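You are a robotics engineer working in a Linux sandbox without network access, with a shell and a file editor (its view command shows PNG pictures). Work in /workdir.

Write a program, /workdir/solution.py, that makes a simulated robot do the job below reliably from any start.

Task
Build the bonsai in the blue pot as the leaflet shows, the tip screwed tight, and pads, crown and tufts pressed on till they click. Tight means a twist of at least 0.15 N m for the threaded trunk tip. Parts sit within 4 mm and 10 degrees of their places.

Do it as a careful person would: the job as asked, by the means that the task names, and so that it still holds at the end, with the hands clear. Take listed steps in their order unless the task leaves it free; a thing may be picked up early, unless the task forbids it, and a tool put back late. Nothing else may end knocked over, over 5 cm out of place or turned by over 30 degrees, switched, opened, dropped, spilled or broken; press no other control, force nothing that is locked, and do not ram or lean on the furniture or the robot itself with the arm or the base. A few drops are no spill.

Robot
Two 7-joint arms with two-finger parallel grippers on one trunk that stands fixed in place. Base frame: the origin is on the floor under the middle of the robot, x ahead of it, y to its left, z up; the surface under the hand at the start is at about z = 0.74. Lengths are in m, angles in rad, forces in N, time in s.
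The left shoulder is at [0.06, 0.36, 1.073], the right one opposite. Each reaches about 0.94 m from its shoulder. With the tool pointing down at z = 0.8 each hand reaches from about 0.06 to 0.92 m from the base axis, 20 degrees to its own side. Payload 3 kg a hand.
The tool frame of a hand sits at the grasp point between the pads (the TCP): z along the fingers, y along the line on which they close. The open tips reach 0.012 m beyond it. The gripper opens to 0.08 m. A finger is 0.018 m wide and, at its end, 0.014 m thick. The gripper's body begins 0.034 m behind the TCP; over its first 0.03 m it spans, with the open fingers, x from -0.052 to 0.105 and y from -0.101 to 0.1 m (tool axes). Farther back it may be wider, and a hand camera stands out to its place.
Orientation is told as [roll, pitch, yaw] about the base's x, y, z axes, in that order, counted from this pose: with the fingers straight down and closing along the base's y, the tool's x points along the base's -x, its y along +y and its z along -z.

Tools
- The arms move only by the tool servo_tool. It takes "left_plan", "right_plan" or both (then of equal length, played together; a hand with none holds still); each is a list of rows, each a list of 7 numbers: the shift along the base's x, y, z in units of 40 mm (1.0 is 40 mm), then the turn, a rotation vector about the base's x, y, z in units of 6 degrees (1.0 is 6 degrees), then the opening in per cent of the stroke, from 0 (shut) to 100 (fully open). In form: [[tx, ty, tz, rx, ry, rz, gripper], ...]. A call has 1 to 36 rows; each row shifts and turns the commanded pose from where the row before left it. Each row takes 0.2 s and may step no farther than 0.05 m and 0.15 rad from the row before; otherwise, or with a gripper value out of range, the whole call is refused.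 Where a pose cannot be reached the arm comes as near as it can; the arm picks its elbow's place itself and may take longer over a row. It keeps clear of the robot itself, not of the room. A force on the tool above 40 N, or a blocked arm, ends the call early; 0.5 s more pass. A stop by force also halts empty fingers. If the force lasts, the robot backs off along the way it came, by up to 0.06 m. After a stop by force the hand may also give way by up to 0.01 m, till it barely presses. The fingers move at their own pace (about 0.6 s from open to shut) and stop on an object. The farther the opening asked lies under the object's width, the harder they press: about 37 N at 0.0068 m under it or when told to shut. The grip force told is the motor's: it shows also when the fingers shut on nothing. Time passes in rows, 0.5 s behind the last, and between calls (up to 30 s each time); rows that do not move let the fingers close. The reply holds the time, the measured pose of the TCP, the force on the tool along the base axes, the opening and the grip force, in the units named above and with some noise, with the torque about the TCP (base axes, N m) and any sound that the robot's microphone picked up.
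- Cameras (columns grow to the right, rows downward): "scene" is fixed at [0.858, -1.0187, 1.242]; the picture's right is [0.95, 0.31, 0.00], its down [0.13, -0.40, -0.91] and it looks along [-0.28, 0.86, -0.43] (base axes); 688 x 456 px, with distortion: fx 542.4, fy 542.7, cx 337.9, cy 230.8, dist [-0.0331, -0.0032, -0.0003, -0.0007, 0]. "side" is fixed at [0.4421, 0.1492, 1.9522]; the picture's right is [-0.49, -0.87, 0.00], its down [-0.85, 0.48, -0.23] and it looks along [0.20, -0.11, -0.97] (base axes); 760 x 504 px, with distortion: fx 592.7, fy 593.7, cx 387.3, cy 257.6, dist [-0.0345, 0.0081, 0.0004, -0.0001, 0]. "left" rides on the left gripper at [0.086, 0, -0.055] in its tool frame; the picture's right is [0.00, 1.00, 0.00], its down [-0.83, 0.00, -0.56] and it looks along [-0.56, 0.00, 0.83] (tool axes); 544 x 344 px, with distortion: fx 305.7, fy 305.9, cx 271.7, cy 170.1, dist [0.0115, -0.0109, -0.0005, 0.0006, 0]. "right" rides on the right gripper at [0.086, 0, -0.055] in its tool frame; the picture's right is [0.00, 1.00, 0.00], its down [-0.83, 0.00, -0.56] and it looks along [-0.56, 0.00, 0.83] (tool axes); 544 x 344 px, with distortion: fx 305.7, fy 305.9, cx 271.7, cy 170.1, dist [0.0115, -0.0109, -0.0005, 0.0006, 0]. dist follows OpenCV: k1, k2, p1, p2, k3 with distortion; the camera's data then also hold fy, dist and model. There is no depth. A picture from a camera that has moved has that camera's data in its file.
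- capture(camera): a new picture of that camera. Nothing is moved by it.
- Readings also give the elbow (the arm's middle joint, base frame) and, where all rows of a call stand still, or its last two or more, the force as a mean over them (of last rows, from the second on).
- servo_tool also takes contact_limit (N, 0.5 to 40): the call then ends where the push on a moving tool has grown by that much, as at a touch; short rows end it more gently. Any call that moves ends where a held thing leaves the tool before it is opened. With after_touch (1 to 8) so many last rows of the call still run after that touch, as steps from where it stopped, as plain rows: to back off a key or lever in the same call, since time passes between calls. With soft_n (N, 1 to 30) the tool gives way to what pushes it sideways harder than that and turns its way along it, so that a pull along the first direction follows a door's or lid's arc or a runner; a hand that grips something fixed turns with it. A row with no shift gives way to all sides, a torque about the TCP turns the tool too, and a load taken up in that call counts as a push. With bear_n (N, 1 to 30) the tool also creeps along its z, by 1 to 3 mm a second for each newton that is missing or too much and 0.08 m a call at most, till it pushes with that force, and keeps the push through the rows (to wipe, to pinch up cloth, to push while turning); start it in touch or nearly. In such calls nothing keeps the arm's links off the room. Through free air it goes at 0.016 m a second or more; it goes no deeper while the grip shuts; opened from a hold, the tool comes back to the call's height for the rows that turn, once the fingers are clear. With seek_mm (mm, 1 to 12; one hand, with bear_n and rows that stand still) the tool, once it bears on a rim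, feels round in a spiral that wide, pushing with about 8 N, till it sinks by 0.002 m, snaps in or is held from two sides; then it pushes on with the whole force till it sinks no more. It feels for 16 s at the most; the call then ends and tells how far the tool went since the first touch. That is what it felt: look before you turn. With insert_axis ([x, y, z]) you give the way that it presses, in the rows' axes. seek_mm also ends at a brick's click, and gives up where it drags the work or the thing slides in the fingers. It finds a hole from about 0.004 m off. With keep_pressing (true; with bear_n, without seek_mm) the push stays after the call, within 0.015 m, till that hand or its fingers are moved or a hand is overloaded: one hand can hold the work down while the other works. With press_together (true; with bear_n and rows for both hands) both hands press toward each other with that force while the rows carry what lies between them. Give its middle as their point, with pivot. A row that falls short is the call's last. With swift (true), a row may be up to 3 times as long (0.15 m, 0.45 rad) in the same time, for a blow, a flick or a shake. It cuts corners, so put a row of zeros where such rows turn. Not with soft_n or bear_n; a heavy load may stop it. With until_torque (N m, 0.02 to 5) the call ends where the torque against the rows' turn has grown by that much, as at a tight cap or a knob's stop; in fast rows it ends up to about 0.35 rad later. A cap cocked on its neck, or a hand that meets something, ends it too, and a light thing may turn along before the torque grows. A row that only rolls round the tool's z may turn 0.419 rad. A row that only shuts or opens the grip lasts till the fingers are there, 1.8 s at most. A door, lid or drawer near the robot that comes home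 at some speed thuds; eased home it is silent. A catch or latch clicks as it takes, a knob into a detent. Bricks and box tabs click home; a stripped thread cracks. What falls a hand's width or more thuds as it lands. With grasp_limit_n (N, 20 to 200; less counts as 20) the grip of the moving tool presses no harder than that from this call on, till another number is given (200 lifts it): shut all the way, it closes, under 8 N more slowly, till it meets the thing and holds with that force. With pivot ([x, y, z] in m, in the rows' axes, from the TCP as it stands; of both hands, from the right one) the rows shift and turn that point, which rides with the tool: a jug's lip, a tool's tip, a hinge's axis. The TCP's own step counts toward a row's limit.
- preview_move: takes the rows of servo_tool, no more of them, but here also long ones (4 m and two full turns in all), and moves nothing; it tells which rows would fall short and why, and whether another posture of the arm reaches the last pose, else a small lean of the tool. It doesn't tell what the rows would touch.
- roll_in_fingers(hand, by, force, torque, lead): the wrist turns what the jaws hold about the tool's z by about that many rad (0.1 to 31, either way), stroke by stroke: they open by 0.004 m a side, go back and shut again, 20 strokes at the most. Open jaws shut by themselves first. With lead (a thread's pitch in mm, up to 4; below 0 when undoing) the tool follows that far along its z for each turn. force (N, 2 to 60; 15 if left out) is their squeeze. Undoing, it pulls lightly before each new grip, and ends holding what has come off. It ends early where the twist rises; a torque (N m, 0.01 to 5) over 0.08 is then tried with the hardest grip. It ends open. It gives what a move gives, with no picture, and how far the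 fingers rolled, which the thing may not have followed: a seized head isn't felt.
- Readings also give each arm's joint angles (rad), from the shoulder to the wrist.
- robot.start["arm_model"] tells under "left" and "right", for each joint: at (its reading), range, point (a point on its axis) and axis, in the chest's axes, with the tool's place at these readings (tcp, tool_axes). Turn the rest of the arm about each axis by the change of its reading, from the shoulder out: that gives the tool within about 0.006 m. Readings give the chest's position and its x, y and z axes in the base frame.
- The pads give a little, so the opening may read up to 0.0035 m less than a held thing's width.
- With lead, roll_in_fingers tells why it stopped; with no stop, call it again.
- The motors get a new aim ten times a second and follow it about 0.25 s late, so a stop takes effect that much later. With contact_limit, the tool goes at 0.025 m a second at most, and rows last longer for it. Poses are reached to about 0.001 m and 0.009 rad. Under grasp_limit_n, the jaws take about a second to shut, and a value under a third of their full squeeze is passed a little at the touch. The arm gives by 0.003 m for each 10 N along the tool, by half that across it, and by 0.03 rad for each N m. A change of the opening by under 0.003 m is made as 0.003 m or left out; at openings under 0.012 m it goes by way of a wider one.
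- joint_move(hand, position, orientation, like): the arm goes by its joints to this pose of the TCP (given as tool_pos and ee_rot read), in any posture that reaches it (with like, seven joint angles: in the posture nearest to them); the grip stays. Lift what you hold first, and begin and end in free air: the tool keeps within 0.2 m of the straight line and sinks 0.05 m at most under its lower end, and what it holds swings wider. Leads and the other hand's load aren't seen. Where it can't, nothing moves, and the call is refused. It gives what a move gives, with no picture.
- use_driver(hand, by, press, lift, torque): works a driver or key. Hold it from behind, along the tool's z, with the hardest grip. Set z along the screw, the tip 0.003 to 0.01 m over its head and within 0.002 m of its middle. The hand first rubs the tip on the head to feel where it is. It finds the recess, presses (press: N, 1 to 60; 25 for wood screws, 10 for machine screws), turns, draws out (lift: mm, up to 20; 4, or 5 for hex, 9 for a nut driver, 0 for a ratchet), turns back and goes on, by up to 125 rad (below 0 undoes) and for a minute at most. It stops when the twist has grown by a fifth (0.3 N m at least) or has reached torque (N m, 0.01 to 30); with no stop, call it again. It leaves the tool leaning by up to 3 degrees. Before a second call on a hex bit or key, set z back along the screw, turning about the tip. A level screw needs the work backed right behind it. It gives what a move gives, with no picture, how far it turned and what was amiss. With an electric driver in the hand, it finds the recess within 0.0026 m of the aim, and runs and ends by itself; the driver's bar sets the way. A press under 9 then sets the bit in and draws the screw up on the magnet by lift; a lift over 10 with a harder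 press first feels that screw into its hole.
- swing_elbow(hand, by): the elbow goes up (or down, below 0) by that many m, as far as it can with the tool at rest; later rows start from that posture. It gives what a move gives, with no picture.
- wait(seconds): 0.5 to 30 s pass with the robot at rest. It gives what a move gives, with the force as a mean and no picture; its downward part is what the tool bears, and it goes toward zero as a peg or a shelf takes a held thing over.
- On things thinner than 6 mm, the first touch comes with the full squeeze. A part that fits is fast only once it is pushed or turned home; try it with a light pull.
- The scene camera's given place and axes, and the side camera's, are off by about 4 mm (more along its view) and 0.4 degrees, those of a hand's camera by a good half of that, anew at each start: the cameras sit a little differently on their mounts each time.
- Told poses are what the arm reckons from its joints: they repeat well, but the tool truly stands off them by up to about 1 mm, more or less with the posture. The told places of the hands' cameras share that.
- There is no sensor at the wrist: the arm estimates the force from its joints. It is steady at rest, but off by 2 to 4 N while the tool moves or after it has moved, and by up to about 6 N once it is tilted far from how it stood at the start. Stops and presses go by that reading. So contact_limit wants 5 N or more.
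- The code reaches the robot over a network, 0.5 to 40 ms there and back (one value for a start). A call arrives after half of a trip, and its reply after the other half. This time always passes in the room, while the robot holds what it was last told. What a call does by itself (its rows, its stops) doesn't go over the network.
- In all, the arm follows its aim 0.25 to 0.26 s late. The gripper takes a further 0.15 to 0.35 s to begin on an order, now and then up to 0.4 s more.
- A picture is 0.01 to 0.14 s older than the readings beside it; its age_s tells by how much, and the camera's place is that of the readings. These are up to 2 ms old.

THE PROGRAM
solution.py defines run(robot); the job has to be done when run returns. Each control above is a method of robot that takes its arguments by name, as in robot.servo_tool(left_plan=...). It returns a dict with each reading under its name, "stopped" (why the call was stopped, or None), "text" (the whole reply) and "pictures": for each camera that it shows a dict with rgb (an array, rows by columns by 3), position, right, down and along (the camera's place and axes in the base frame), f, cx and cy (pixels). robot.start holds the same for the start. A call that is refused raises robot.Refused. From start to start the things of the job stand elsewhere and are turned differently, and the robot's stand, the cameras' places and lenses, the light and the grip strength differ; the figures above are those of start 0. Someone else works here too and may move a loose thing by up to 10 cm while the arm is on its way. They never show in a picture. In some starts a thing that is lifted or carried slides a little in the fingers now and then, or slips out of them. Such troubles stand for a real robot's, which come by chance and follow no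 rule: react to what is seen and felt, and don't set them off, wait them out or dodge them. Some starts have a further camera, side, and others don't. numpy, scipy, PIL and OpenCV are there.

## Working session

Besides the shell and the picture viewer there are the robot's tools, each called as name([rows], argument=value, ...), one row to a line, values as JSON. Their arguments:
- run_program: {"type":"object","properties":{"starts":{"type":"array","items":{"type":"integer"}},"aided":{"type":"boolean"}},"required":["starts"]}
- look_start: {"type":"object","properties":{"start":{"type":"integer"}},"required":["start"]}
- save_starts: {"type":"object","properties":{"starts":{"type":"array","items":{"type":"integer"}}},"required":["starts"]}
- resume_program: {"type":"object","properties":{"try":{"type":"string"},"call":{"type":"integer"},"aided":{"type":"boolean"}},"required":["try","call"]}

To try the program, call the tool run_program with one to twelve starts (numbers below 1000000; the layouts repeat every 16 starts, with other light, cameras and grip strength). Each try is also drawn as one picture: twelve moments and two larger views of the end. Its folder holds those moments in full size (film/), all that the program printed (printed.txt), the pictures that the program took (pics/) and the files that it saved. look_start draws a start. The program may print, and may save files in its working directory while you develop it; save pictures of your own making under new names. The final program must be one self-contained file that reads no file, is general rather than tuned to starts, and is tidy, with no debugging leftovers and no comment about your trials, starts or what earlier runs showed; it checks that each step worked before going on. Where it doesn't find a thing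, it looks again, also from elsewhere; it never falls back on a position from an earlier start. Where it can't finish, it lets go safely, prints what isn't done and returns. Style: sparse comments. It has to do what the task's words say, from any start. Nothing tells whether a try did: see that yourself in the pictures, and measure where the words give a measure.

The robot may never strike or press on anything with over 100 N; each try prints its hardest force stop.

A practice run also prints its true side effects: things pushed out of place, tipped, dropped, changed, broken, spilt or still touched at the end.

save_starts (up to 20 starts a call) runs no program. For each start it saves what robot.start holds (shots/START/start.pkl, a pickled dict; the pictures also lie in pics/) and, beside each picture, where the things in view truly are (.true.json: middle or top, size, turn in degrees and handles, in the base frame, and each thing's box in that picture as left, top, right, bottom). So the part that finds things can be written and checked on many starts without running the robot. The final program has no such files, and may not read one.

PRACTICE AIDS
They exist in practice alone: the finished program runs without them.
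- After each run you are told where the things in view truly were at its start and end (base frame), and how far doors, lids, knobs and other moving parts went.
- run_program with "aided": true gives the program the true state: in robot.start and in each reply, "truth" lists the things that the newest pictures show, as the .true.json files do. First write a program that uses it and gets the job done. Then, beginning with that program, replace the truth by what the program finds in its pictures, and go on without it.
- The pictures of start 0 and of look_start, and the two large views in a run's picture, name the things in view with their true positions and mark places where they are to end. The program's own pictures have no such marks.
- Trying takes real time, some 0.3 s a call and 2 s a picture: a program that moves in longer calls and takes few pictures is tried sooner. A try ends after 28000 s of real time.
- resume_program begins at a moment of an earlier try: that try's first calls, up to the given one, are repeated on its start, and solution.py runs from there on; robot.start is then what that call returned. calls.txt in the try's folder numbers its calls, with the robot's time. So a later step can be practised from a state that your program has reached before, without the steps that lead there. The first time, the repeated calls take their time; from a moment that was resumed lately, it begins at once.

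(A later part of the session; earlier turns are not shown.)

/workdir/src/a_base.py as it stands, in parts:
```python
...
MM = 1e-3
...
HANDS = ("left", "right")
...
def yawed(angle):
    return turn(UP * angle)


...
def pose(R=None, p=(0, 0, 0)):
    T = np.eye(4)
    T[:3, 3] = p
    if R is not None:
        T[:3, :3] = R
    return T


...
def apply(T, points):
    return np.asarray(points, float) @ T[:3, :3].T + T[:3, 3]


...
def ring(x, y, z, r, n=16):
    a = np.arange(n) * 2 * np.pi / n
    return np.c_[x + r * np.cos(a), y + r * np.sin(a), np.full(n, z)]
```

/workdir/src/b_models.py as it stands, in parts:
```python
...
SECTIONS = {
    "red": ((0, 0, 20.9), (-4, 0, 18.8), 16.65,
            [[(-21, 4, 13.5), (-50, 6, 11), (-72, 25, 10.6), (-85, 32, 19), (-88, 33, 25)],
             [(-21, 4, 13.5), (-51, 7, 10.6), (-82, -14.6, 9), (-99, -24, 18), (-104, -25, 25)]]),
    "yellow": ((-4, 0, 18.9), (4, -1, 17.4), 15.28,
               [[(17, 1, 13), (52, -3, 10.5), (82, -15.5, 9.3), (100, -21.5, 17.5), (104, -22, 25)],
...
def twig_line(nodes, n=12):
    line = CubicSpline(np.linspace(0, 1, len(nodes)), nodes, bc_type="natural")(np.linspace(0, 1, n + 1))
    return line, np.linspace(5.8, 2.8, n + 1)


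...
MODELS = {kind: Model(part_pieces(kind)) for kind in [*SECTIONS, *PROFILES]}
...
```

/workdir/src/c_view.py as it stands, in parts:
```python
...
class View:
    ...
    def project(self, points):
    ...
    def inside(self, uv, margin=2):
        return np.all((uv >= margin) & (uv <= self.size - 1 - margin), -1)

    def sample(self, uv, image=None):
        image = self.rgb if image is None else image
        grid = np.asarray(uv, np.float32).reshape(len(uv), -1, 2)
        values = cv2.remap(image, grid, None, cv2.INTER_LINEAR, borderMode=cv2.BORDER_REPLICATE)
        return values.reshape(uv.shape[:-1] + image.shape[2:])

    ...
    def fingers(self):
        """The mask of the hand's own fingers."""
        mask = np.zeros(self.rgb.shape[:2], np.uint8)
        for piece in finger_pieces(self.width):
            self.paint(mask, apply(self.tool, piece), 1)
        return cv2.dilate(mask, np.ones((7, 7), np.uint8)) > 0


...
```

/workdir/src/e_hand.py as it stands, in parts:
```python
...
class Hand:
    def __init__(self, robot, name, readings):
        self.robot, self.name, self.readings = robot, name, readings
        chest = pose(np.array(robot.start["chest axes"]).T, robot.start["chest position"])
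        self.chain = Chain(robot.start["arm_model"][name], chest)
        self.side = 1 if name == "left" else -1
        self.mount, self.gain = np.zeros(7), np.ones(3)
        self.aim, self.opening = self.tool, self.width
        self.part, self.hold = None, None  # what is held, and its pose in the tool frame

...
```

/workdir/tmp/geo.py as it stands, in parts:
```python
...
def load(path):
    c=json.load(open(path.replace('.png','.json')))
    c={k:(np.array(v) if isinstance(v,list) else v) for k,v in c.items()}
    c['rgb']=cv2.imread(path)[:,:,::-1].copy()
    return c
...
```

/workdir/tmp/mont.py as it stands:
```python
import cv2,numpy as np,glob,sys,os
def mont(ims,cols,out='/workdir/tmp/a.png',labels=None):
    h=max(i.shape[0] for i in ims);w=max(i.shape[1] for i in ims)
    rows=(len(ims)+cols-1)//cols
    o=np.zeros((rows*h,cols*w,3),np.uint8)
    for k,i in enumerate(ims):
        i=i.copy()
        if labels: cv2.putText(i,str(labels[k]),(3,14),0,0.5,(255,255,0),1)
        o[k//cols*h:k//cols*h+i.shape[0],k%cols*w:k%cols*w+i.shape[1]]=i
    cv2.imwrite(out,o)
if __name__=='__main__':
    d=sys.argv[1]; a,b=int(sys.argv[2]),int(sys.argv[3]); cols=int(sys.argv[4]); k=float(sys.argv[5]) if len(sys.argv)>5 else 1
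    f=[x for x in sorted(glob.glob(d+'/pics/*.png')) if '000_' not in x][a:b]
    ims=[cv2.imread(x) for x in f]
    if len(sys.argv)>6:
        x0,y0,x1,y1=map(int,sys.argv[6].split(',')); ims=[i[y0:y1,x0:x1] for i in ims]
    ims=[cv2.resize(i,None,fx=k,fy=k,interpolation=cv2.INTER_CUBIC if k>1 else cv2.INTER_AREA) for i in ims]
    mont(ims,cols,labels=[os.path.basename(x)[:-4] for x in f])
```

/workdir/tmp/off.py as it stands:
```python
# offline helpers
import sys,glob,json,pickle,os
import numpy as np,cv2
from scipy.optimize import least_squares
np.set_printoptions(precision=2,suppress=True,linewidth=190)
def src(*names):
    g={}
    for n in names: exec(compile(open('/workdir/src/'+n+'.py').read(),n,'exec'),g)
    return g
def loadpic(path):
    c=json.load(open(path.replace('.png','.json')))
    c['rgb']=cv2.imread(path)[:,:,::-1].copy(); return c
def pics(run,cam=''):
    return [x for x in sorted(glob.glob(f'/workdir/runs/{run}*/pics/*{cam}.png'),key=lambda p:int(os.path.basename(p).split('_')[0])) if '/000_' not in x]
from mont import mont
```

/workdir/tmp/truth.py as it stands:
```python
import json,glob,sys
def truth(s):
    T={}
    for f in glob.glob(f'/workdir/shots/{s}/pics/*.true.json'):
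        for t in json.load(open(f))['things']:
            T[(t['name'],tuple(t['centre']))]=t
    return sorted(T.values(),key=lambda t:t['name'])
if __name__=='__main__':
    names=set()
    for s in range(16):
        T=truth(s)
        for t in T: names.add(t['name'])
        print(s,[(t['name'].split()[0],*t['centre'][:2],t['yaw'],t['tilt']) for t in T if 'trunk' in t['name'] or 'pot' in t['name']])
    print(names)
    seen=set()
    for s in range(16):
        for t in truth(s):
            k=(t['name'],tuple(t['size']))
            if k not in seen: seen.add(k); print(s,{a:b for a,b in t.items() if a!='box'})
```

run_program(starts=[32,33,34,35,36,37,38,39])

```text
start 32: the program ran to its end; ended at 36 s after 24 calls; force stops 0; side effects: none; picture: runs/017_start32/film.png
truly, at the start (base frame, m): glazed pot middle [0.72, -0.035, 0.839], turned -78.0 degrees; large rock middle [0.581, 0.051, 0.76], turned -60.0 degrees; medium rock middle [0.597, -0.028, 0.755], turned 109.0 degrees; small rock middle [0.511, -0.069, 0.753], turned -135.0 degrees; thickest trunk section middle [0.868, 0.17, 0.755], turned 86.0 degrees; thick trunk section middle [0.614, 0.353, 0.768], turned -4.0 degrees; medium trunk section middle [0.601, 0.156, 0.768], turned -91.0 degrees; thin trunk section middle [0.489, 0.243, 0.759], turned 76.0 degrees; thinnest trunk section middle [0.703, 0.189, 0.768], turned 4.0 degrees; blossom tuft middle [0.856, -0.023, 0.75], turned 152.0 degrees; blossom tuft middle [0.581, -0.191, 0.75], turned 3.0 degrees; foliage pad middle [0.683, -0.497, 0.75], turned 6.0 degrees; foliage pad middle [0.539, -0.296, 0.75], turned 144.0 degrees; foliage pad middle [0.563, -0.467, 0.75], turned 43.0 degrees; foliage pad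 middle [0.583, -0.094, 0.75], turned 0.0 degrees; foliage pad middle [0.788, -0.349, 0.75], turned 141.0 degrees
truly, at the end (base frame, m): glazed pot middle [0.72, -0.035, 0.839], turned -78.0 degrees; large rock middle [0.581, 0.051, 0.76], turned -60.0 degrees; medium rock middle [0.597, -0.028, 0.755], turned 109.0 degrees; small rock middle [0.511, -0.069, 0.753], turned -135.0 degrees; thickest trunk section middle [0.868, 0.17, 0.755], turned 86.0 degrees; thick trunk section middle [0.614, 0.353, 0.768], turned -4.0 degrees; medium trunk section middle [0.601, 0.156, 0.768], turned -91.0 degrees; thin trunk section middle [0.489, 0.243, 0.759], turned 76.0 degrees; thinnest trunk section middle [0.703, 0.189, 0.768], turned 4.0 degrees; blossom tuft middle [0.856, -0.023, 0.75], turned 152.0 degrees; blossom tuft middle [0.581, -0.191, 0.75], turned 3.0 degrees; foliage pad middle [0.683, -0.497, 0.75], turned 6.0 degrees; foliage pad middle [0.539, -0.296, 0.75], turned 144.0 degrees; foliage pad middle [0.563, -0.467, 0.75], turned 43.0 degrees; foliage pad middle [0.583, -0.094, 0.75], turned 0.0 degrees; foliage pad middle [0.788, -0.349, 0.75], turned 141.0 degrees

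start 33: the program ran to its end; ended at 36 s after 24 calls; force stops 0; side effects: none; picture: runs/017_start33/film.png
truly, at the start (base frame, m): glazed pot middle [0.608, -0.198, 0.839], turned -112.0 degrees; large rock middle [0.46, -0.063, 0.76], turned -94.0 degrees; medium rock middle [0.291, -0.326, 0.755], turned 125.0 degrees; small rock middle [0.41, -0.093, 0.753], turned 151.0 degrees; thickest trunk section middle [0.479, 0.131, 0.768], turned 174.0 degrees; thick trunk section middle [0.493, 0.235, 0.768], turned -12.0 degrees; medium trunk section middle [0.353, 0.042, 0.758], turned -100.0 degrees; thin trunk section middle [0.648, 0.205, 0.768], turned 119.0 degrees; thinnest trunk section middle [0.525, 0.342, 0.759], turned 37.0 degrees; blossom tuft middle [0.316, -0.103, 0.75], turned -55.0 degrees; blossom tuft middle [0.369, -0.256, 0.75], turned 116.0 degrees; foliage pad middle [0.442, -0.325, 0.75], turned -92.0 degrees; foliage pad middle [0.366, -0.405, 0.75], turned 144.0 degrees; foliage pad middle [0.629, -0.533, 0.75], turned 93.0 degrees; foliage pad middle [0.377, -0.502, 0.75], turned 146.0 degrees; foliage pad middle [0.309, -0.627, 0.75], turned -169.0 degrees
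truly, at the end (base frame, m): glazed pot middle [0.608, -0.198, 0.839], turned -112.0 degrees; large rock middle [0.46, -0.063, 0.76], turned -94.0 degrees; medium rock middle [0.291, -0.326, 0.755], turned 125.0 degrees; small rock middle [0.41, -0.093, 0.753], turned 151.0 degrees; thickest trunk section middle [0.479, 0.131, 0.768], turned 174.0 degrees; thick trunk section middle [0.493, 0.235, 0.768], turned -12.0 degrees; medium trunk section middle [0.353, 0.042, 0.758], turned -100.0 degrees; thin trunk section middle [0.648, 0.205, 0.768], turned 119.0 degrees; thinnest trunk section middle [0.525, 0.342, 0.759], turned 37.0 degrees; blossom tuft middle [0.316, -0.103, 0.75], turned -55.0 degrees; blossom tuft middle [0.369, -0.256, 0.75], turned 116.0 degrees; foliage pad middle [0.442, -0.325, 0.75], turned -92.0 degrees; foliage pad middle [0.366, -0.405, 0.75], turned 144.0 degrees; foliage pad middle [0.629, -0.533, 0.75], turned 93.0 degrees; foliage pad middle [0.377, -0.502, 0.75], turned 146.0 degrees; foliage pad middle [0.309, -0.627, 0.75], turned -169.0 degrees

start 34: the program ran to its end; ended at 36 s after 24 calls; force stops 0; side effects: none; picture: runs/017_start34/film.png
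truly, at the start (base frame, m): glazed pot middle [0.698, -0.032, 0.839], turned -92.0 degrees; large rock middle [0.538, -0.022, 0.76], turned -117.0 degrees; medium rock middle [0.685, -0.384, 0.755], turned 52.0 degrees; small rock middle [0.652, -0.177, 0.753], turned -96.0 degrees; thickest trunk section middle [0.565, 0.248, 0.768], turned -178.0 degrees; thick trunk section middle [0.547, 0.37, 0.763], turned 162.0 degrees; medium trunk section middle [0.551, 0.156, 0.768], turned -91.0 degrees; thin trunk section middle [0.69, 0.422, 0.759], turned 166.0 degrees; thinnest trunk section middle [0.809, 0.194, 0.759], turned 125.0 degrees; blossom tuft middle [0.725, -0.25, 0.75], turned 101.0 degrees; blossom tuft middle [0.462, 0.26, 0.75], turned -176.0 degrees; foliage pad middle [0.829, -0.299, 0.75], turned -15.0 degrees; foliage pad middle [0.62, -0.301, 0.75], turned -10.0 degrees; foliage pad middle [0.78, -0.39, 0.75], turned 99.0 degrees; foliage pad middle [0.501, -0.102, 0.75], turned 80.0 degrees; foliage pad middle [0.576, -0.109, 0.75], turned -10.0 degrees
truly, at the end (base frame, m): glazed pot middle [0.698, -0.032, 0.839], turned -92.0 degrees; large rock middle [0.538, -0.022, 0.76], turned -117.0 degrees; medium rock middle [0.685, -0.384, 0.755], turned 52.0 degrees; small rock middle [0.652, -0.177, 0.753], turned -96.0 degrees; thickest trunk section middle [0.565, 0.248, 0.768], turned -178.0 degrees; thick trunk section middle [0.547, 0.37, 0.763], turned 162.0 degrees; medium trunk section middle [0.551, 0.156, 0.768], turned -91.0 degrees; thin trunk section middle [0.69, 0.422, 0.759], turned 166.0 degrees; thinnest trunk section middle [0.809, 0.194, 0.759], turned 125.0 degrees; blossom tuft middle [0.725, -0.25, 0.75], turned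 101.0 degrees; blossom tuft middle [0.462, 0.26, 0.75], turned -176.0 degrees; foliage pad middle [0.829, -0.299, 0.75], turned -15.0 degrees; foliage pad middle [0.62, -0.301, 0.75], turned -10.0 degrees; foliage pad middle [0.78, -0.39, 0.75], turned 99.0 degrees; foliage pad middle [0.501, -0.102, 0.75], turned 80.0 degrees; foliage pad middle [0.576, -0.109, 0.75], turned -10.0 degrees

start 35: the program ran to its end; ended at 35 s after 24 calls; force stops 0; side effects: none; picture: runs/017_start35/film.png
truly, at the start (base frame, m): glazed pot middle [0.695, 0.02, 0.839], turned -90.0 degrees; large rock middle [0.525, 0.0, 0.76], turned -59.0 degrees; medium rock middle [0.873, -0.017, 0.755], turned 90.0 degrees; small rock middle [0.813, -0.119, 0.753], turned -165.0 degrees; thickest trunk section middle [0.591, 0.277, 0.766], turned 19.0 degrees; thick trunk section middle [0.683, 0.53, 0.755], turned -11.0 degrees; medium trunk section middle [0.484, 0.104, 0.756], turned 102.0 degrees; thin trunk section middle [0.789, 0.277, 0.759], turned 161.0 degrees; thinnest trunk section middle [0.701, 0.175, 0.768], turned -14.0 degrees; blossom tuft middle [0.469, -0.082, 0.75], turned 69.0 degrees; blossom tuft middle [0.576, 0.08, 0.75], turned -85.0 degrees; foliage pad middle [0.504, -0.42, 0.75], turned -44.0 degrees; foliage pad middle [0.501, -0.3, 0.75], turned 81.0 degrees; foliage pad middle [0.629, -0.32, 0.75], turned 78.0 degrees; foliage pad middle [0.685, -0.197, 0.75], turned -66.0 degrees; foliage pad middle [0.816, -0.023, 0.75], turned -178.0 degrees
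truly, at the end (base frame, m): glazed pot middle [0.695, 0.02, 0.839], turned -90.0 degrees; large rock middle [0.525, 0.0, 0.76], turned -59.0 degrees; medium rock middle [0.873, -0.017, 0.755], turned 90.0 degrees; small rock middle [0.813, -0.119, 0.753], turned -165.0 degrees; thickest trunk section middle [0.591, 0.277, 0.766], turned 19.0 degrees; thick trunk section middle [0.683, 0.53, 0.755], turned -11.0 degrees; medium trunk section middle [0.484, 0.104, 0.756], turned 102.0 degrees; thin trunk section middle [0.789, 0.277, 0.759], turned 161.0 degrees; thinnest trunk section middle [0.701, 0.175, 0.768], turned -14.0 degrees; blossom tuft middle [0.469, -0.082, 0.75], turned 69.0 degrees; blossom tuft middle [0.576, 0.08, 0.75], turned -85.0 degrees; foliage pad middle [0.504, -0.42, 0.75], turned -44.0 degrees; foliage pad middle [0.501, -0.3, 0.75], turned 81.0 degrees; foliage pad middle [0.629, -0.32, 0.75], turned 78.0 degrees; foliage pad middle [0.685, -0.197, 0.75], turned -66.0 degrees; foliage pad middle [0.816, -0.023, 0.75], turned -178.0 degrees

start 36: the program ran to its end; ended at 37 s after 24 calls; force stops 0; side effects: none; picture: runs/017_start36/film.png
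truly, at the start (base frame, m): glazed pot middle [0.745, 0.07, 0.839], turned -90.0 degrees; large rock middle [0.597, 0.145, 0.76], turned -84.0 degrees; medium rock middle [0.55, 0.09, 0.755], turned 71.0 degrees; small rock middle [0.639, -0.031, 0.753], turned -148.0 degrees; thickest trunk section middle [0.615, 0.348, 0.768], turned -178.0 degrees; thick trunk section middle [0.578, 0.54, 0.755], turned -3.0 degrees; medium trunk section middle [0.649, 0.233, 0.764], turned 179.0 degrees; thin trunk section middle [0.843, 0.405, 0.759], turned 83.0 degrees; thinnest trunk section middle [0.736, 0.533, 0.759], turned -144.0 degrees; blossom tuft middle [0.524, 0.167, 0.75], turned -66.0 degrees; blossom tuft middle [0.6, 0.029, 0.75], turned -100.0 degrees; foliage pad middle [0.539, -0.14, 0.75], turned 178.0 degrees; foliage pad middle [0.555, -0.054, 0.75], turned 125.0 degrees; foliage pad middle [0.667, -0.338, 0.75], turned -67.0 degrees; foliage pad middle [0.914, -0.23, 0.75], turned -69.0 degrees; foliage pad middle [0.835, -0.11, 0.75], turned -94.0 degrees
truly, at the end (base frame, m): glazed pot middle [0.745, 0.07, 0.839], turned -90.0 degrees; large rock middle [0.597, 0.145, 0.76], turned -84.0 degrees; medium rock middle [0.55, 0.09, 0.755], turned 71.0 degrees; small rock middle [0.639, -0.031, 0.753], turned -148.0 degrees; thickest trunk section middle [0.615, 0.348, 0.768], turned -178.0 degrees; thick trunk section middle [0.578, 0.54, 0.755], turned -3.0 degrees; medium trunk section middle [0.649, 0.233, 0.764], turned 179.0 degrees; thin trunk section middle [0.843, 0.405, 0.759], turned 83.0 degrees; thinnest trunk section middle [0.736, 0.533, 0.759], turned -144.0 degrees; blossom tuft middle [0.524, 0.167, 0.75], turned -66.0 degrees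; blossom tuft middle [0.6, 0.029, 0.75], turned -100.0 degrees; foliage pad middle [0.539, -0.14, 0.75], turned 178.0 degrees; foliage pad middle [0.555, -0.054, 0.75], turned 125.0 degrees; foliage pad middle [0.667, -0.338, 0.75], turned -67.0 degrees; foliage pad middle [0.914, -0.23, 0.75], turned -69.0 degrees; foliage pad middle [0.835, -0.11, 0.75], turned -94.0 degrees

start 37: the program crashed; ended at 0 s after 1 calls; force stops 0; side effects: none; picture: runs/017_start37/film.png
truly, at the start (base frame, m): glazed pot middle [0.663, -0.081, 0.839], turned -171.0 degrees; large rock middle [0.485, -0.114, 0.76], turned -110.0 degrees; medium rock middle [0.553, 0.073, 0.755], turned -115.0 degrees; small rock middle [0.411, -0.298, 0.753], turned 115.0 degrees; thickest trunk section middle [0.454, 0.267, 0.768], turned -176.0 degrees; thick trunk section middle [0.476, 0.41, 0.763], turned -160.0 degrees; medium trunk section middle [0.444, 0.174, 0.768], turned -89.0 degrees; thin trunk section middle [0.704, 0.231, 0.759], turned 109.0 degrees; thinnest trunk section middle [0.6, 0.191, 0.768], turned -105.0 degrees; blossom tuft middle [0.347, 0.046, 0.75], turned 97.0 degrees; blossom tuft middle [0.432, -0.054, 0.75], turned -45.0 degrees; foliage pad middle [0.389, -0.145, 0.75], turned -26.0 degrees; foliage pad middle [0.638, -0.376, 0.75], turned 14.0 degrees; foliage pad middle [0.411, -0.411, 0.75], turned 124.0 degrees; foliage pad middle [0.699, -0.25, 0.75], turned -5.0 degrees; foliage pad middle [0.604, -0.296, 0.75], turned 153.0 degrees
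truly, at the end (base frame, m): glazed pot middle [0.663, -0.081, 0.839], turned -171.0 degrees; large rock middle [0.485, -0.114, 0.76], turned -110.0 degrees; medium rock middle [0.553, 0.073, 0.755], turned -115.0 degrees; small rock middle [0.411, -0.298, 0.753], turned 115.0 degrees; thickest trunk section middle [0.454, 0.267, 0.768], turned -176.0 degrees; thick trunk section middle [0.476, 0.41, 0.763], turned -160.0 degrees; medium trunk section middle [0.444, 0.174, 0.768], turned -89.0 degrees; thin trunk section middle [0.704, 0.231, 0.759], turned 109.0 degrees; thinnest trunk section middle [0.6, 0.191, 0.768], turned -105.0 degrees; blossom tuft middle [0.347, 0.046, 0.75], turned 97.0 degrees; blossom tuft middle [0.432, -0.054, 0.75], turned -45.0 degrees; foliage pad middle [0.389, -0.145, 0.75], turned -26.0 degrees; foliage pad middle [0.638, -0.376, 0.75], turned 14.0 degrees; foliage pad middle [0.411, -0.411, 0.75], turned 124.0 degrees; foliage pad middle [0.699, -0.25, 0.75], turned -5.0 degrees; foliage pad middle [0.604, -0.296, 0.75], turned 153.0 degrees
Traceback (most recent call last):
  File "solution.py", line 659, in run
    for hand in hands: hand.travel(facing(.40,hand.side*.42,1.08,0,-10),none,.74)
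                       ~~~~~~~~~~~^^^^^^^^^^^^^^^^^^^^^^^^^^^^^^^^^^^^^^^^^^^^^^^
  File "solution.py", line 640, in travel
    self.run_through(tools, goal)
    ~~~~~~~~~~~~~~~~^^^^^^^^^^^^^
  File "solution.py", line 649, in run_through
    if self.follow(*legs)["stopped"]:
       ~~~~~~~~~~~^^^^^^^
  File "solution.py", line 583, in follow
    return self.play(steps, **options)
           ~~~~~~~~~^^^^^^^^^^^^^^^^^^
  File "solution.py", line 569, in play
    reply = self.note(self.robot.servo_tool(**{self.name + "_plan": rows[first:first + 36]}, **options))
                      ~~~~~~~~~~~~~~~~~~~~~^^^^^^^^^^^^^^^^^^^^^^^^^^^^^^^^^^^^^^^^^^^^^^^^^^^^^^^^^^^^
Refused: 100.125 is not a number from 0 to 100

start 38: the program ran to its end; ended at 35 s after 24 calls; force stops 0; side effects: none; picture: runs/017_start38/film.png
truly, at the start (base frame, m): glazed pot middle [0.736, 0.109, 0.839], turned 110.0 degrees; large rock middle [0.583, 0.181, 0.76], turned -73.0 degrees; medium rock middle [0.497, 0.022, 0.755], turned 107.0 degrees; small rock middle [0.545, 0.093, 0.753], turned -73.0 degrees; thickest trunk section middle [0.565, 0.398, 0.768], turned -178.0 degrees; thick trunk section middle [0.564, 0.503, 0.768], turned -4.0 degrees; medium trunk section middle [0.551, 0.306, 0.768], turned -91.0 degrees; thin trunk section middle [0.768, 0.547, 0.759], turned 55.0 degrees; thinnest trunk section middle [0.809, 0.435, 0.759], turned -15.0 degrees; blossom tuft middle [0.52, 0.223, 0.75], turned 87.0 degrees; blossom tuft middle [0.456, 0.382, 0.75], turned -158.0 degrees; foliage pad middle [0.789, -0.124, 0.75], turned -119.0 degrees; foliage pad middle [0.593, -0.104, 0.75], turned -72.0 degrees; foliage pad middle [0.499, -0.348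, 0.75], turned -53.0 degrees; foliage pad middle [0.669, -0.215, 0.75], turned 132.0 degrees; foliage pad middle [0.872, -0.224, 0.75], turned 98.0 degrees
truly, at the end (base frame, m): glazed pot middle [0.736, 0.109, 0.839], turned 110.0 degrees; large rock middle [0.583, 0.181, 0.76], turned -73.0 degrees; medium rock middle [0.497, 0.022, 0.755], turned 107.0 degrees; small rock middle [0.545, 0.093, 0.753], turned -73.0 degrees; thickest trunk section middle [0.565, 0.398, 0.768], turned -178.0 degrees; thick trunk section middle [0.564, 0.503, 0.768], turned -4.0 degrees; medium trunk section middle [0.551, 0.306, 0.768], turned -91.0 degrees; thin trunk section middle [0.768, 0.547, 0.759], turned 55.0 degrees; thinnest trunk section middle [0.809, 0.435, 0.759], turned -15.0 degrees; blossom tuft middle [0.52, 0.223, 0.75], turned 87.0 degrees; blossom tuft middle [0.456, 0.382, 0.75], turned -158.0 degrees; foliage pad middle [0.789, -0.124, 0.75], turned -119.0 degrees; foliage pad middle [0.593, -0.104, 0.75], turned -72.0 degrees; foliage pad middle [0.499, -0.348, 0.75], turned -53.0 degrees; foliage pad middle [0.669, -0.215, 0.75], turned 132.0 degrees; foliage pad middle [0.872, -0.224, 0.75], turned 98.0 degrees

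start 39: the program ran to its end; ended at 35 s after 24 calls; force stops 0; side effects: none; picture: runs/017_start39/film.png
truly, at the start (base frame, m): glazed pot middle [0.591, 0.015, 0.839], turned -89.0 degrees; large rock middle [0.396, 0.103, 0.76], turned -67.0 degrees; medium rock middle [0.449, 0.036, 0.755], turned -103.0 degrees; small rock middle [0.444, -0.059, 0.753], turned -47.0 degrees; thickest trunk section middle [0.446, 0.329, 0.768], turned -176.0 degrees; thick trunk section middle [0.419, 0.521, 0.759], turned 131.0 degrees; medium trunk section middle [0.415, 0.209, 0.767], turned -94.0 degrees; thin trunk section middle [0.678, 0.39, 0.759], turned 104.0 degrees; thinnest trunk section middle [0.539, 0.241, 0.768], turned 7.0 degrees; blossom tuft middle [0.385, -0.054, 0.75], turned -159.0 degrees; blossom tuft middle [0.754, 0.061, 0.75], turned 133.0 degrees; foliage pad middle [0.382, 0.023, 0.75], turned -76.0 degrees; foliage pad middle [0.411, -0.137, 0.75], turned -92.0 degrees; foliage pad middle [0.585, -0.2, 0.75], turned 57.0 degrees; foliage pad middle [0.748, -0.184, 0.75], turned 63.0 degrees; foliage pad middle [0.395, -0.392, 0.75], turned -96.0 degrees
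truly, at the end (base frame, m): glazed pot middle [0.591, 0.015, 0.839], turned -89.0 degrees; large rock middle [0.396, 0.103, 0.76], turned -67.0 degrees; medium rock middle [0.449, 0.036, 0.755], turned -103.0 degrees; small rock middle [0.444, -0.059, 0.753], turned -47.0 degrees; thickest trunk section middle [0.446, 0.329, 0.768], turned -176.0 degrees; thick trunk section middle [0.419, 0.521, 0.759], turned 131.0 degrees; medium trunk section middle [0.415, 0.209, 0.767], turned -94.0 degrees; thin trunk section middle [0.678, 0.39, 0.759], turned 104.0 degrees; thinnest trunk section middle [0.539, 0.241, 0.768], turned 7.0 degrees; blossom tuft middle [0.385, -0.054, 0.75], turned -159.0 degrees; blossom tuft middle [0.754, 0.061, 0.75], turned 133.0 degrees; foliage pad middle [0.382, 0.023, 0.75], turned -76.0 degrees; foliage pad middle [0.411, -0.137, 0.75], turned -92.0 degrees; foliage pad middle [0.585, -0.2, 0.75], turned 57.0 degrees; foliage pad middle [0.748, -0.184, 0.75], turned 63.0 degrees; foliage pad middle [0.395, -0.392, 0.75], turned -96.0 degrees
```

```bash
cd /workdir; sed -i 's/self.aim, self.opening = self.tool, self.width/self.aim, self.opening = self.tool, OPEN/' src/e_hand.py; python3 tmp/mont.py runs/017_start35 0 10 3 1
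```

```text
(no output)
```

View /workdir/tmp/a.png

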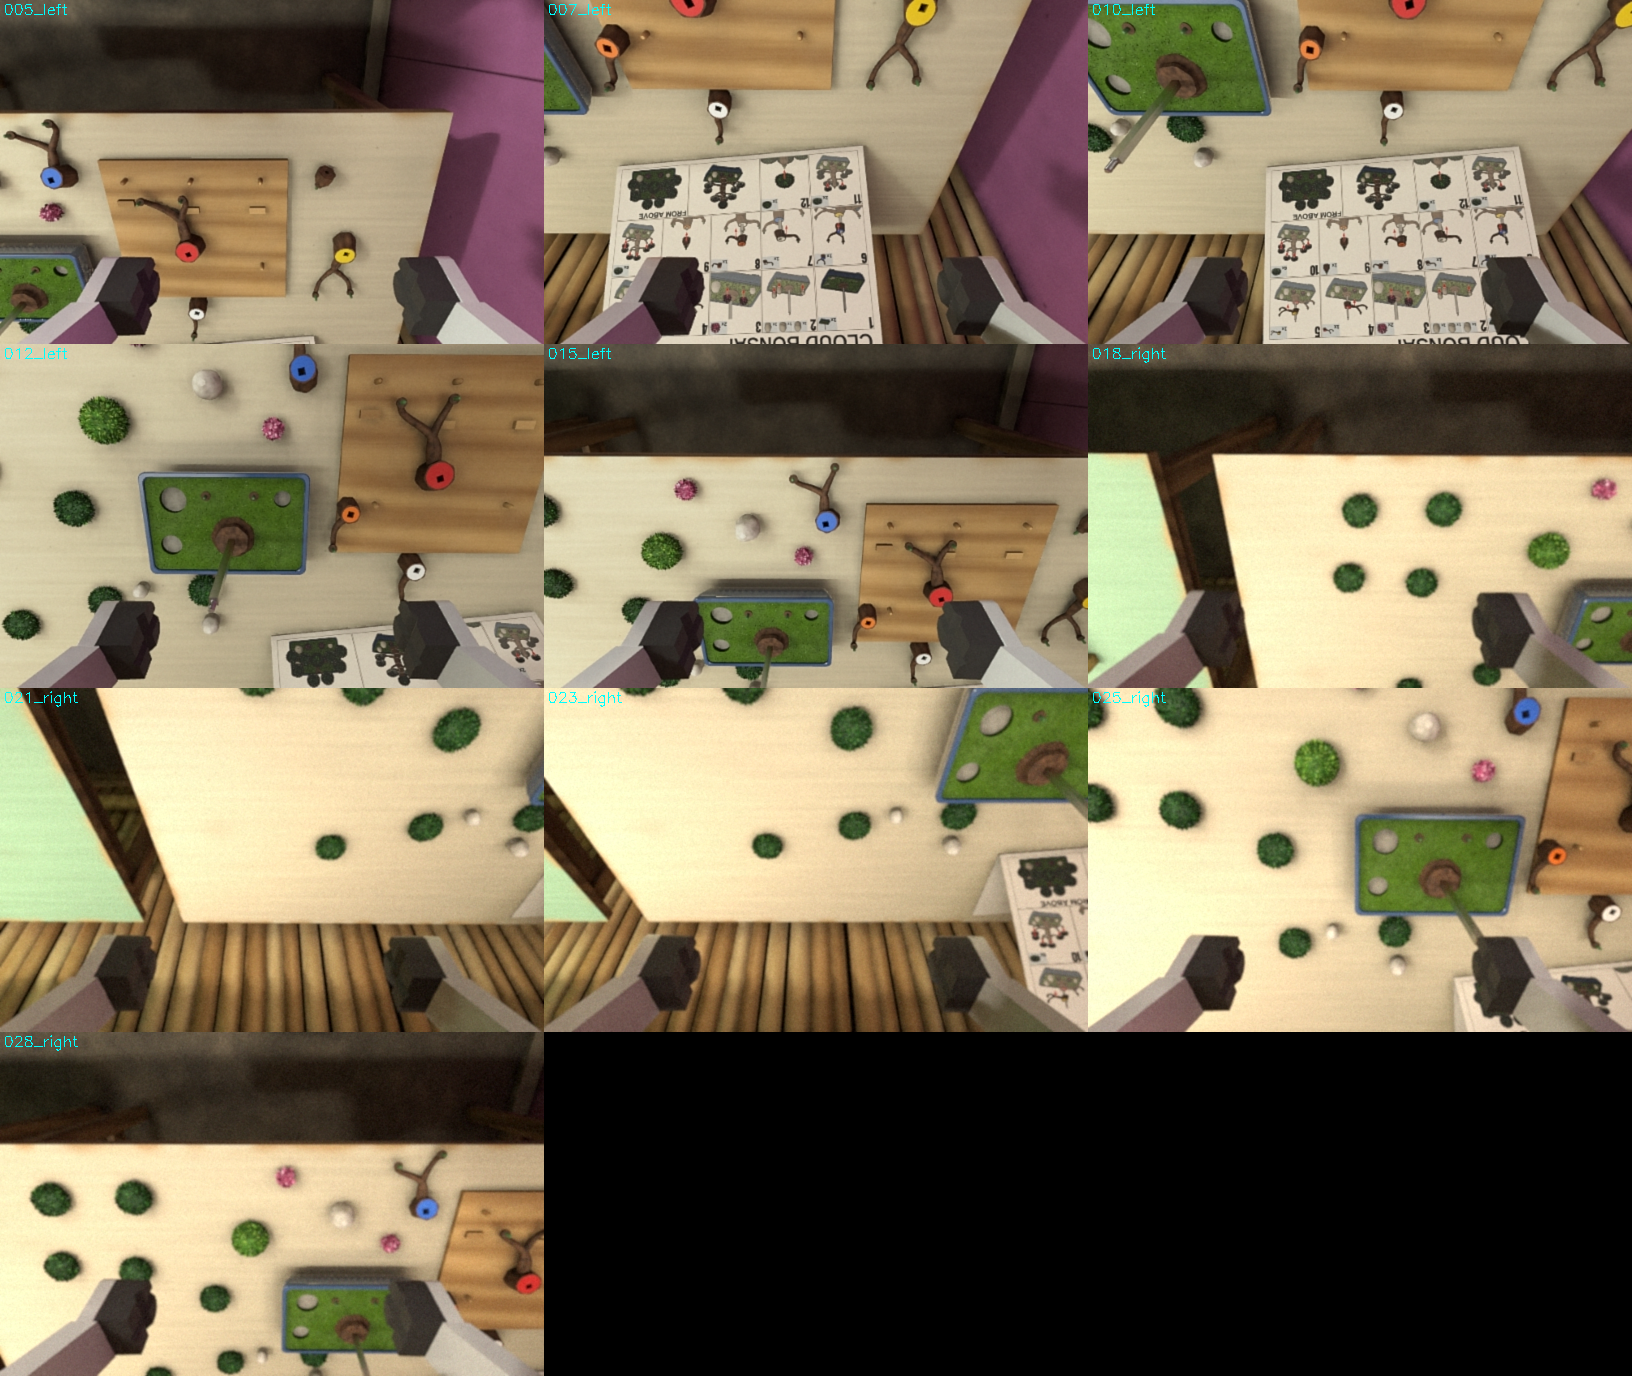

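```bash
cd /workdir/tmp; cat >> off.py <<'E'
def survey(g,s):
    f=glob.glob(f'/workdir/runs/*_start{s}/views.pkl')[-1]
    m={h:(np.zeros(7),np.ones(3)) for h in ('left','right')}
    return [(h,g['View'](p,*m[h],t,w)) for h,p,t,w in pickle.load(open(f,'rb'))]
E
cat > c1.py <<'E'
from off import *
from truth import truth
g=src('a_base','b_models','c_view','d_arm'); globals().update(g)
NAME={'thickest':'red','thick':'yellow','medium':'blue','thin':'white','thinnest':'orange'}
import collections
S=collections.defaultdict(list)
ims=[]
for s in (32,33,34,35,36,38,39):
    V=survey(g,s)
    X,Y=np.meshgrid(np.arange(.2,1.15,.004),np.arange(-.85,.85,.004),indexing='ij'); P=np.stack([X,Y,X*0+.75],-1)
    for h in HANDS:
        px=np.concatenate([v.sample(v.project(P))[v.inside(v.project(P))&(X>.45)&(X<.85)&(abs(Y)<.45)] for hh,v in V if hh==h])
        lum=px.mean(1); ok=(lum>np.median(lum)*.8)&(px[:,2]>.6*px[:,0])
        m=np.median(px[ok&(px.max(1)<250)],0); print(s,h,m,np.log(m[[0,2]]/m[1]),(px[ok].max(1)>250).mean())
        for hh,v in V:
            if hh==h: v.gain[:]=1/m
    L=[]
    for h,v in V:
        uv=v.project(P); ok=v.inside(uv)&(v.sample(uv,np.float32(v.fingers()))<.1); c=v.sample(uv)*v.gain; c[~ok]=np.nan; L.append(c)
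    im=np.nanmedian(L,0); ims.append(np.uint8(np.clip(np.nan_to_num(im)[::-1,::-1,::-1]*170,0,255)))
    for t in truth(s%16):
        c=np.array(t['centre']); k=t['name']
        if 'trunk' in k:
            k=NAME[k.split()[0]]; 
            if t['tilt']>1: continue
            M=MODELS[k].points; mid=(M.min(0)+M.max(0))/2; R=yawed(np.radians(t['yaw'])); T=pose(R,c-R@mid)
            top=SECTIONS[k][1]; pts=apply(T,ring(top[0],top[1],25.5,SECTIONS[k][2]*.7,8)*MM)
            b=apply(T,twig_line(SECTIONS[k][3][0])[0][3:8]*MM)
            items=[(k,pts),('bark',b)]
        elif 'pot' in k:
            T=pose(yawed(np.radians(t['yaw'])),[c[0],c[1],.74]); items=[('moss',apply(T,np.array([[30,30,43.5],[-50,20,43.5],[-60,40,43.5],[0,-45,43.5]])*MM)),('rim',apply(T,np.array([[102,0,47],[-102,0,47],[0,67,47],[0,-67,47]])*MM))]
        else: items=[(k.split()[-1],c+ring(0,0,0.003,.004,6))]
        for k,pts in items:
            for h,v in V:
                uv=v.project(pts)
                if v.inside(uv,4).all() and v.sample(uv,np.float32(v.fingers())).max()<.1:
                    S[k].append(np.median(v.sample(uv),0)*v.gain)
for k,c in S.items():
    c=np.array(c); f=np.c_[np.log((c[:,0]+.03)/(c[:,1]+.03)),np.log((c[:,2]+.03)/(c[:,1]+.03)),c.max(1)]
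    print(f'{k:7s}',len(c),*[np.percentile(f[:,i],[3,15,50,85,97]) for i in range(3)])
mont(ims,4)
E
python3 c1.py 2>&1 | grep -v Warn
```

```text
  im=np.nanmedian(L,0); ims.append(np.uint8(np.clip(np.nan_to_num(im)[::-1,::-1,::-1]*170,0,255)))
32 left [183.16 164.49 140.62] [ 0.11 -0.16] 0.0
32 right [179.23 165.56 139.8 ] [ 0.08 -0.17] 0.0
33 left [192.95 171.15 141.3 ] [ 0.12 -0.19] 0.0
33 right [195.36 174.52 138.45] [ 0.11 -0.23] 0.0004185304350100709
34 left [218.13 184.99 147.92] [ 0.16 -0.22] 0.1731660041394264
34 right [235.72 206.77 169.03] [ 0.13 -0.2 ] 0.3737511974818667
35 left [193.04 179.4  148.68] [ 0.07 -0.19] 0.0
35 right [229.63 205.09 164.08] [ 0.11 -0.22] 0.37685367624183347
36 left [196.57 182.1  154.37] [ 0.08 -0.17] 0.0
36 right [223.41 203.73 167.84] [ 0.09 -0.19] 0.4077229591569234
38 left [197.59 179.57 150.09] [ 0.1  -0.18] 0.0
38 right [196.82 185.76 153.37] [ 0.06 -0.19] 0.0
39 left [204.81 192.9  164.51] [ 0.06 -0.16] 0.019861431870669747
39 right [180.54 175.82 152.44] [ 0.03 -0.14] 0.0
tuft    55 [0.44 0.47 0.53 0.6  0.61] [0.33 0.36 0.38 0.41 0.42] [0.55 0.71 0.78 0.86 0.93]
pad     134 [-0.51 -0.48 -0.44 -0.4  -0.37] [-0.45 -0.4  -0.34 -0.29 -0.26] [0.33 0.36 0.41 0.47 0.5 ]
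moss    32 [-0.37 -0.36 -0.34 -0.33 -0.32] [-0.85 -0.82 -0.78 -0.74 -0.71] [0.49 0.52 0.56 0.6  0.63]
rim     21 [-0.31 -0.28 -0.2  -0.16 -0.13] [-0.12  0.06  0.24  0.33  0.37] [0.55 0.57 0.67 0.76 0.86]
rock    83 [-0.04 -0.03 -0.02  0.    0.04] [0.05 0.06 0.08 0.09 0.09] [0.79 0.9  1.06 1.18 1.27]
blue    13 [-0.46 -0.44 -0.39 -0.3  -0.26] [0.46 0.57 0.62 0.71 0.72] [0.93 0.94 1.09 1.31 1.43]
bark    99 [0.01 0.14 0.2  0.24 0.27] [-0.27 -0.22 -0.15 -0.11 -0.02] [0.32 0.4  0.47 0.57 0.73]
yellow  6 [0.02 0.03 0.1  0.13 0.14] [-1.1  -1.1  -0.91 -0.83 -0.74] [0.94 0.94 1.09 1.28 1.28]
white   27 [-0.1  -0.06 -0.04 -0.01  0.03] [0.04 0.06 0.1  0.13 0.14] [0.74 0.91 1.22 1.45 1.49]
orange  29 [0.25 0.34 0.42 0.5  0.55] [-0.63 -0.52 -0.44 -0.34 -0.25] [0.73 0.79 0.9  0.99 1.13]
red     14 [0.87 0.89 0.98 1.12 1.15] [0.   0.05 0.06 0.09 0.09] [0.88 0.95 1.04 1.13 1.24]
```

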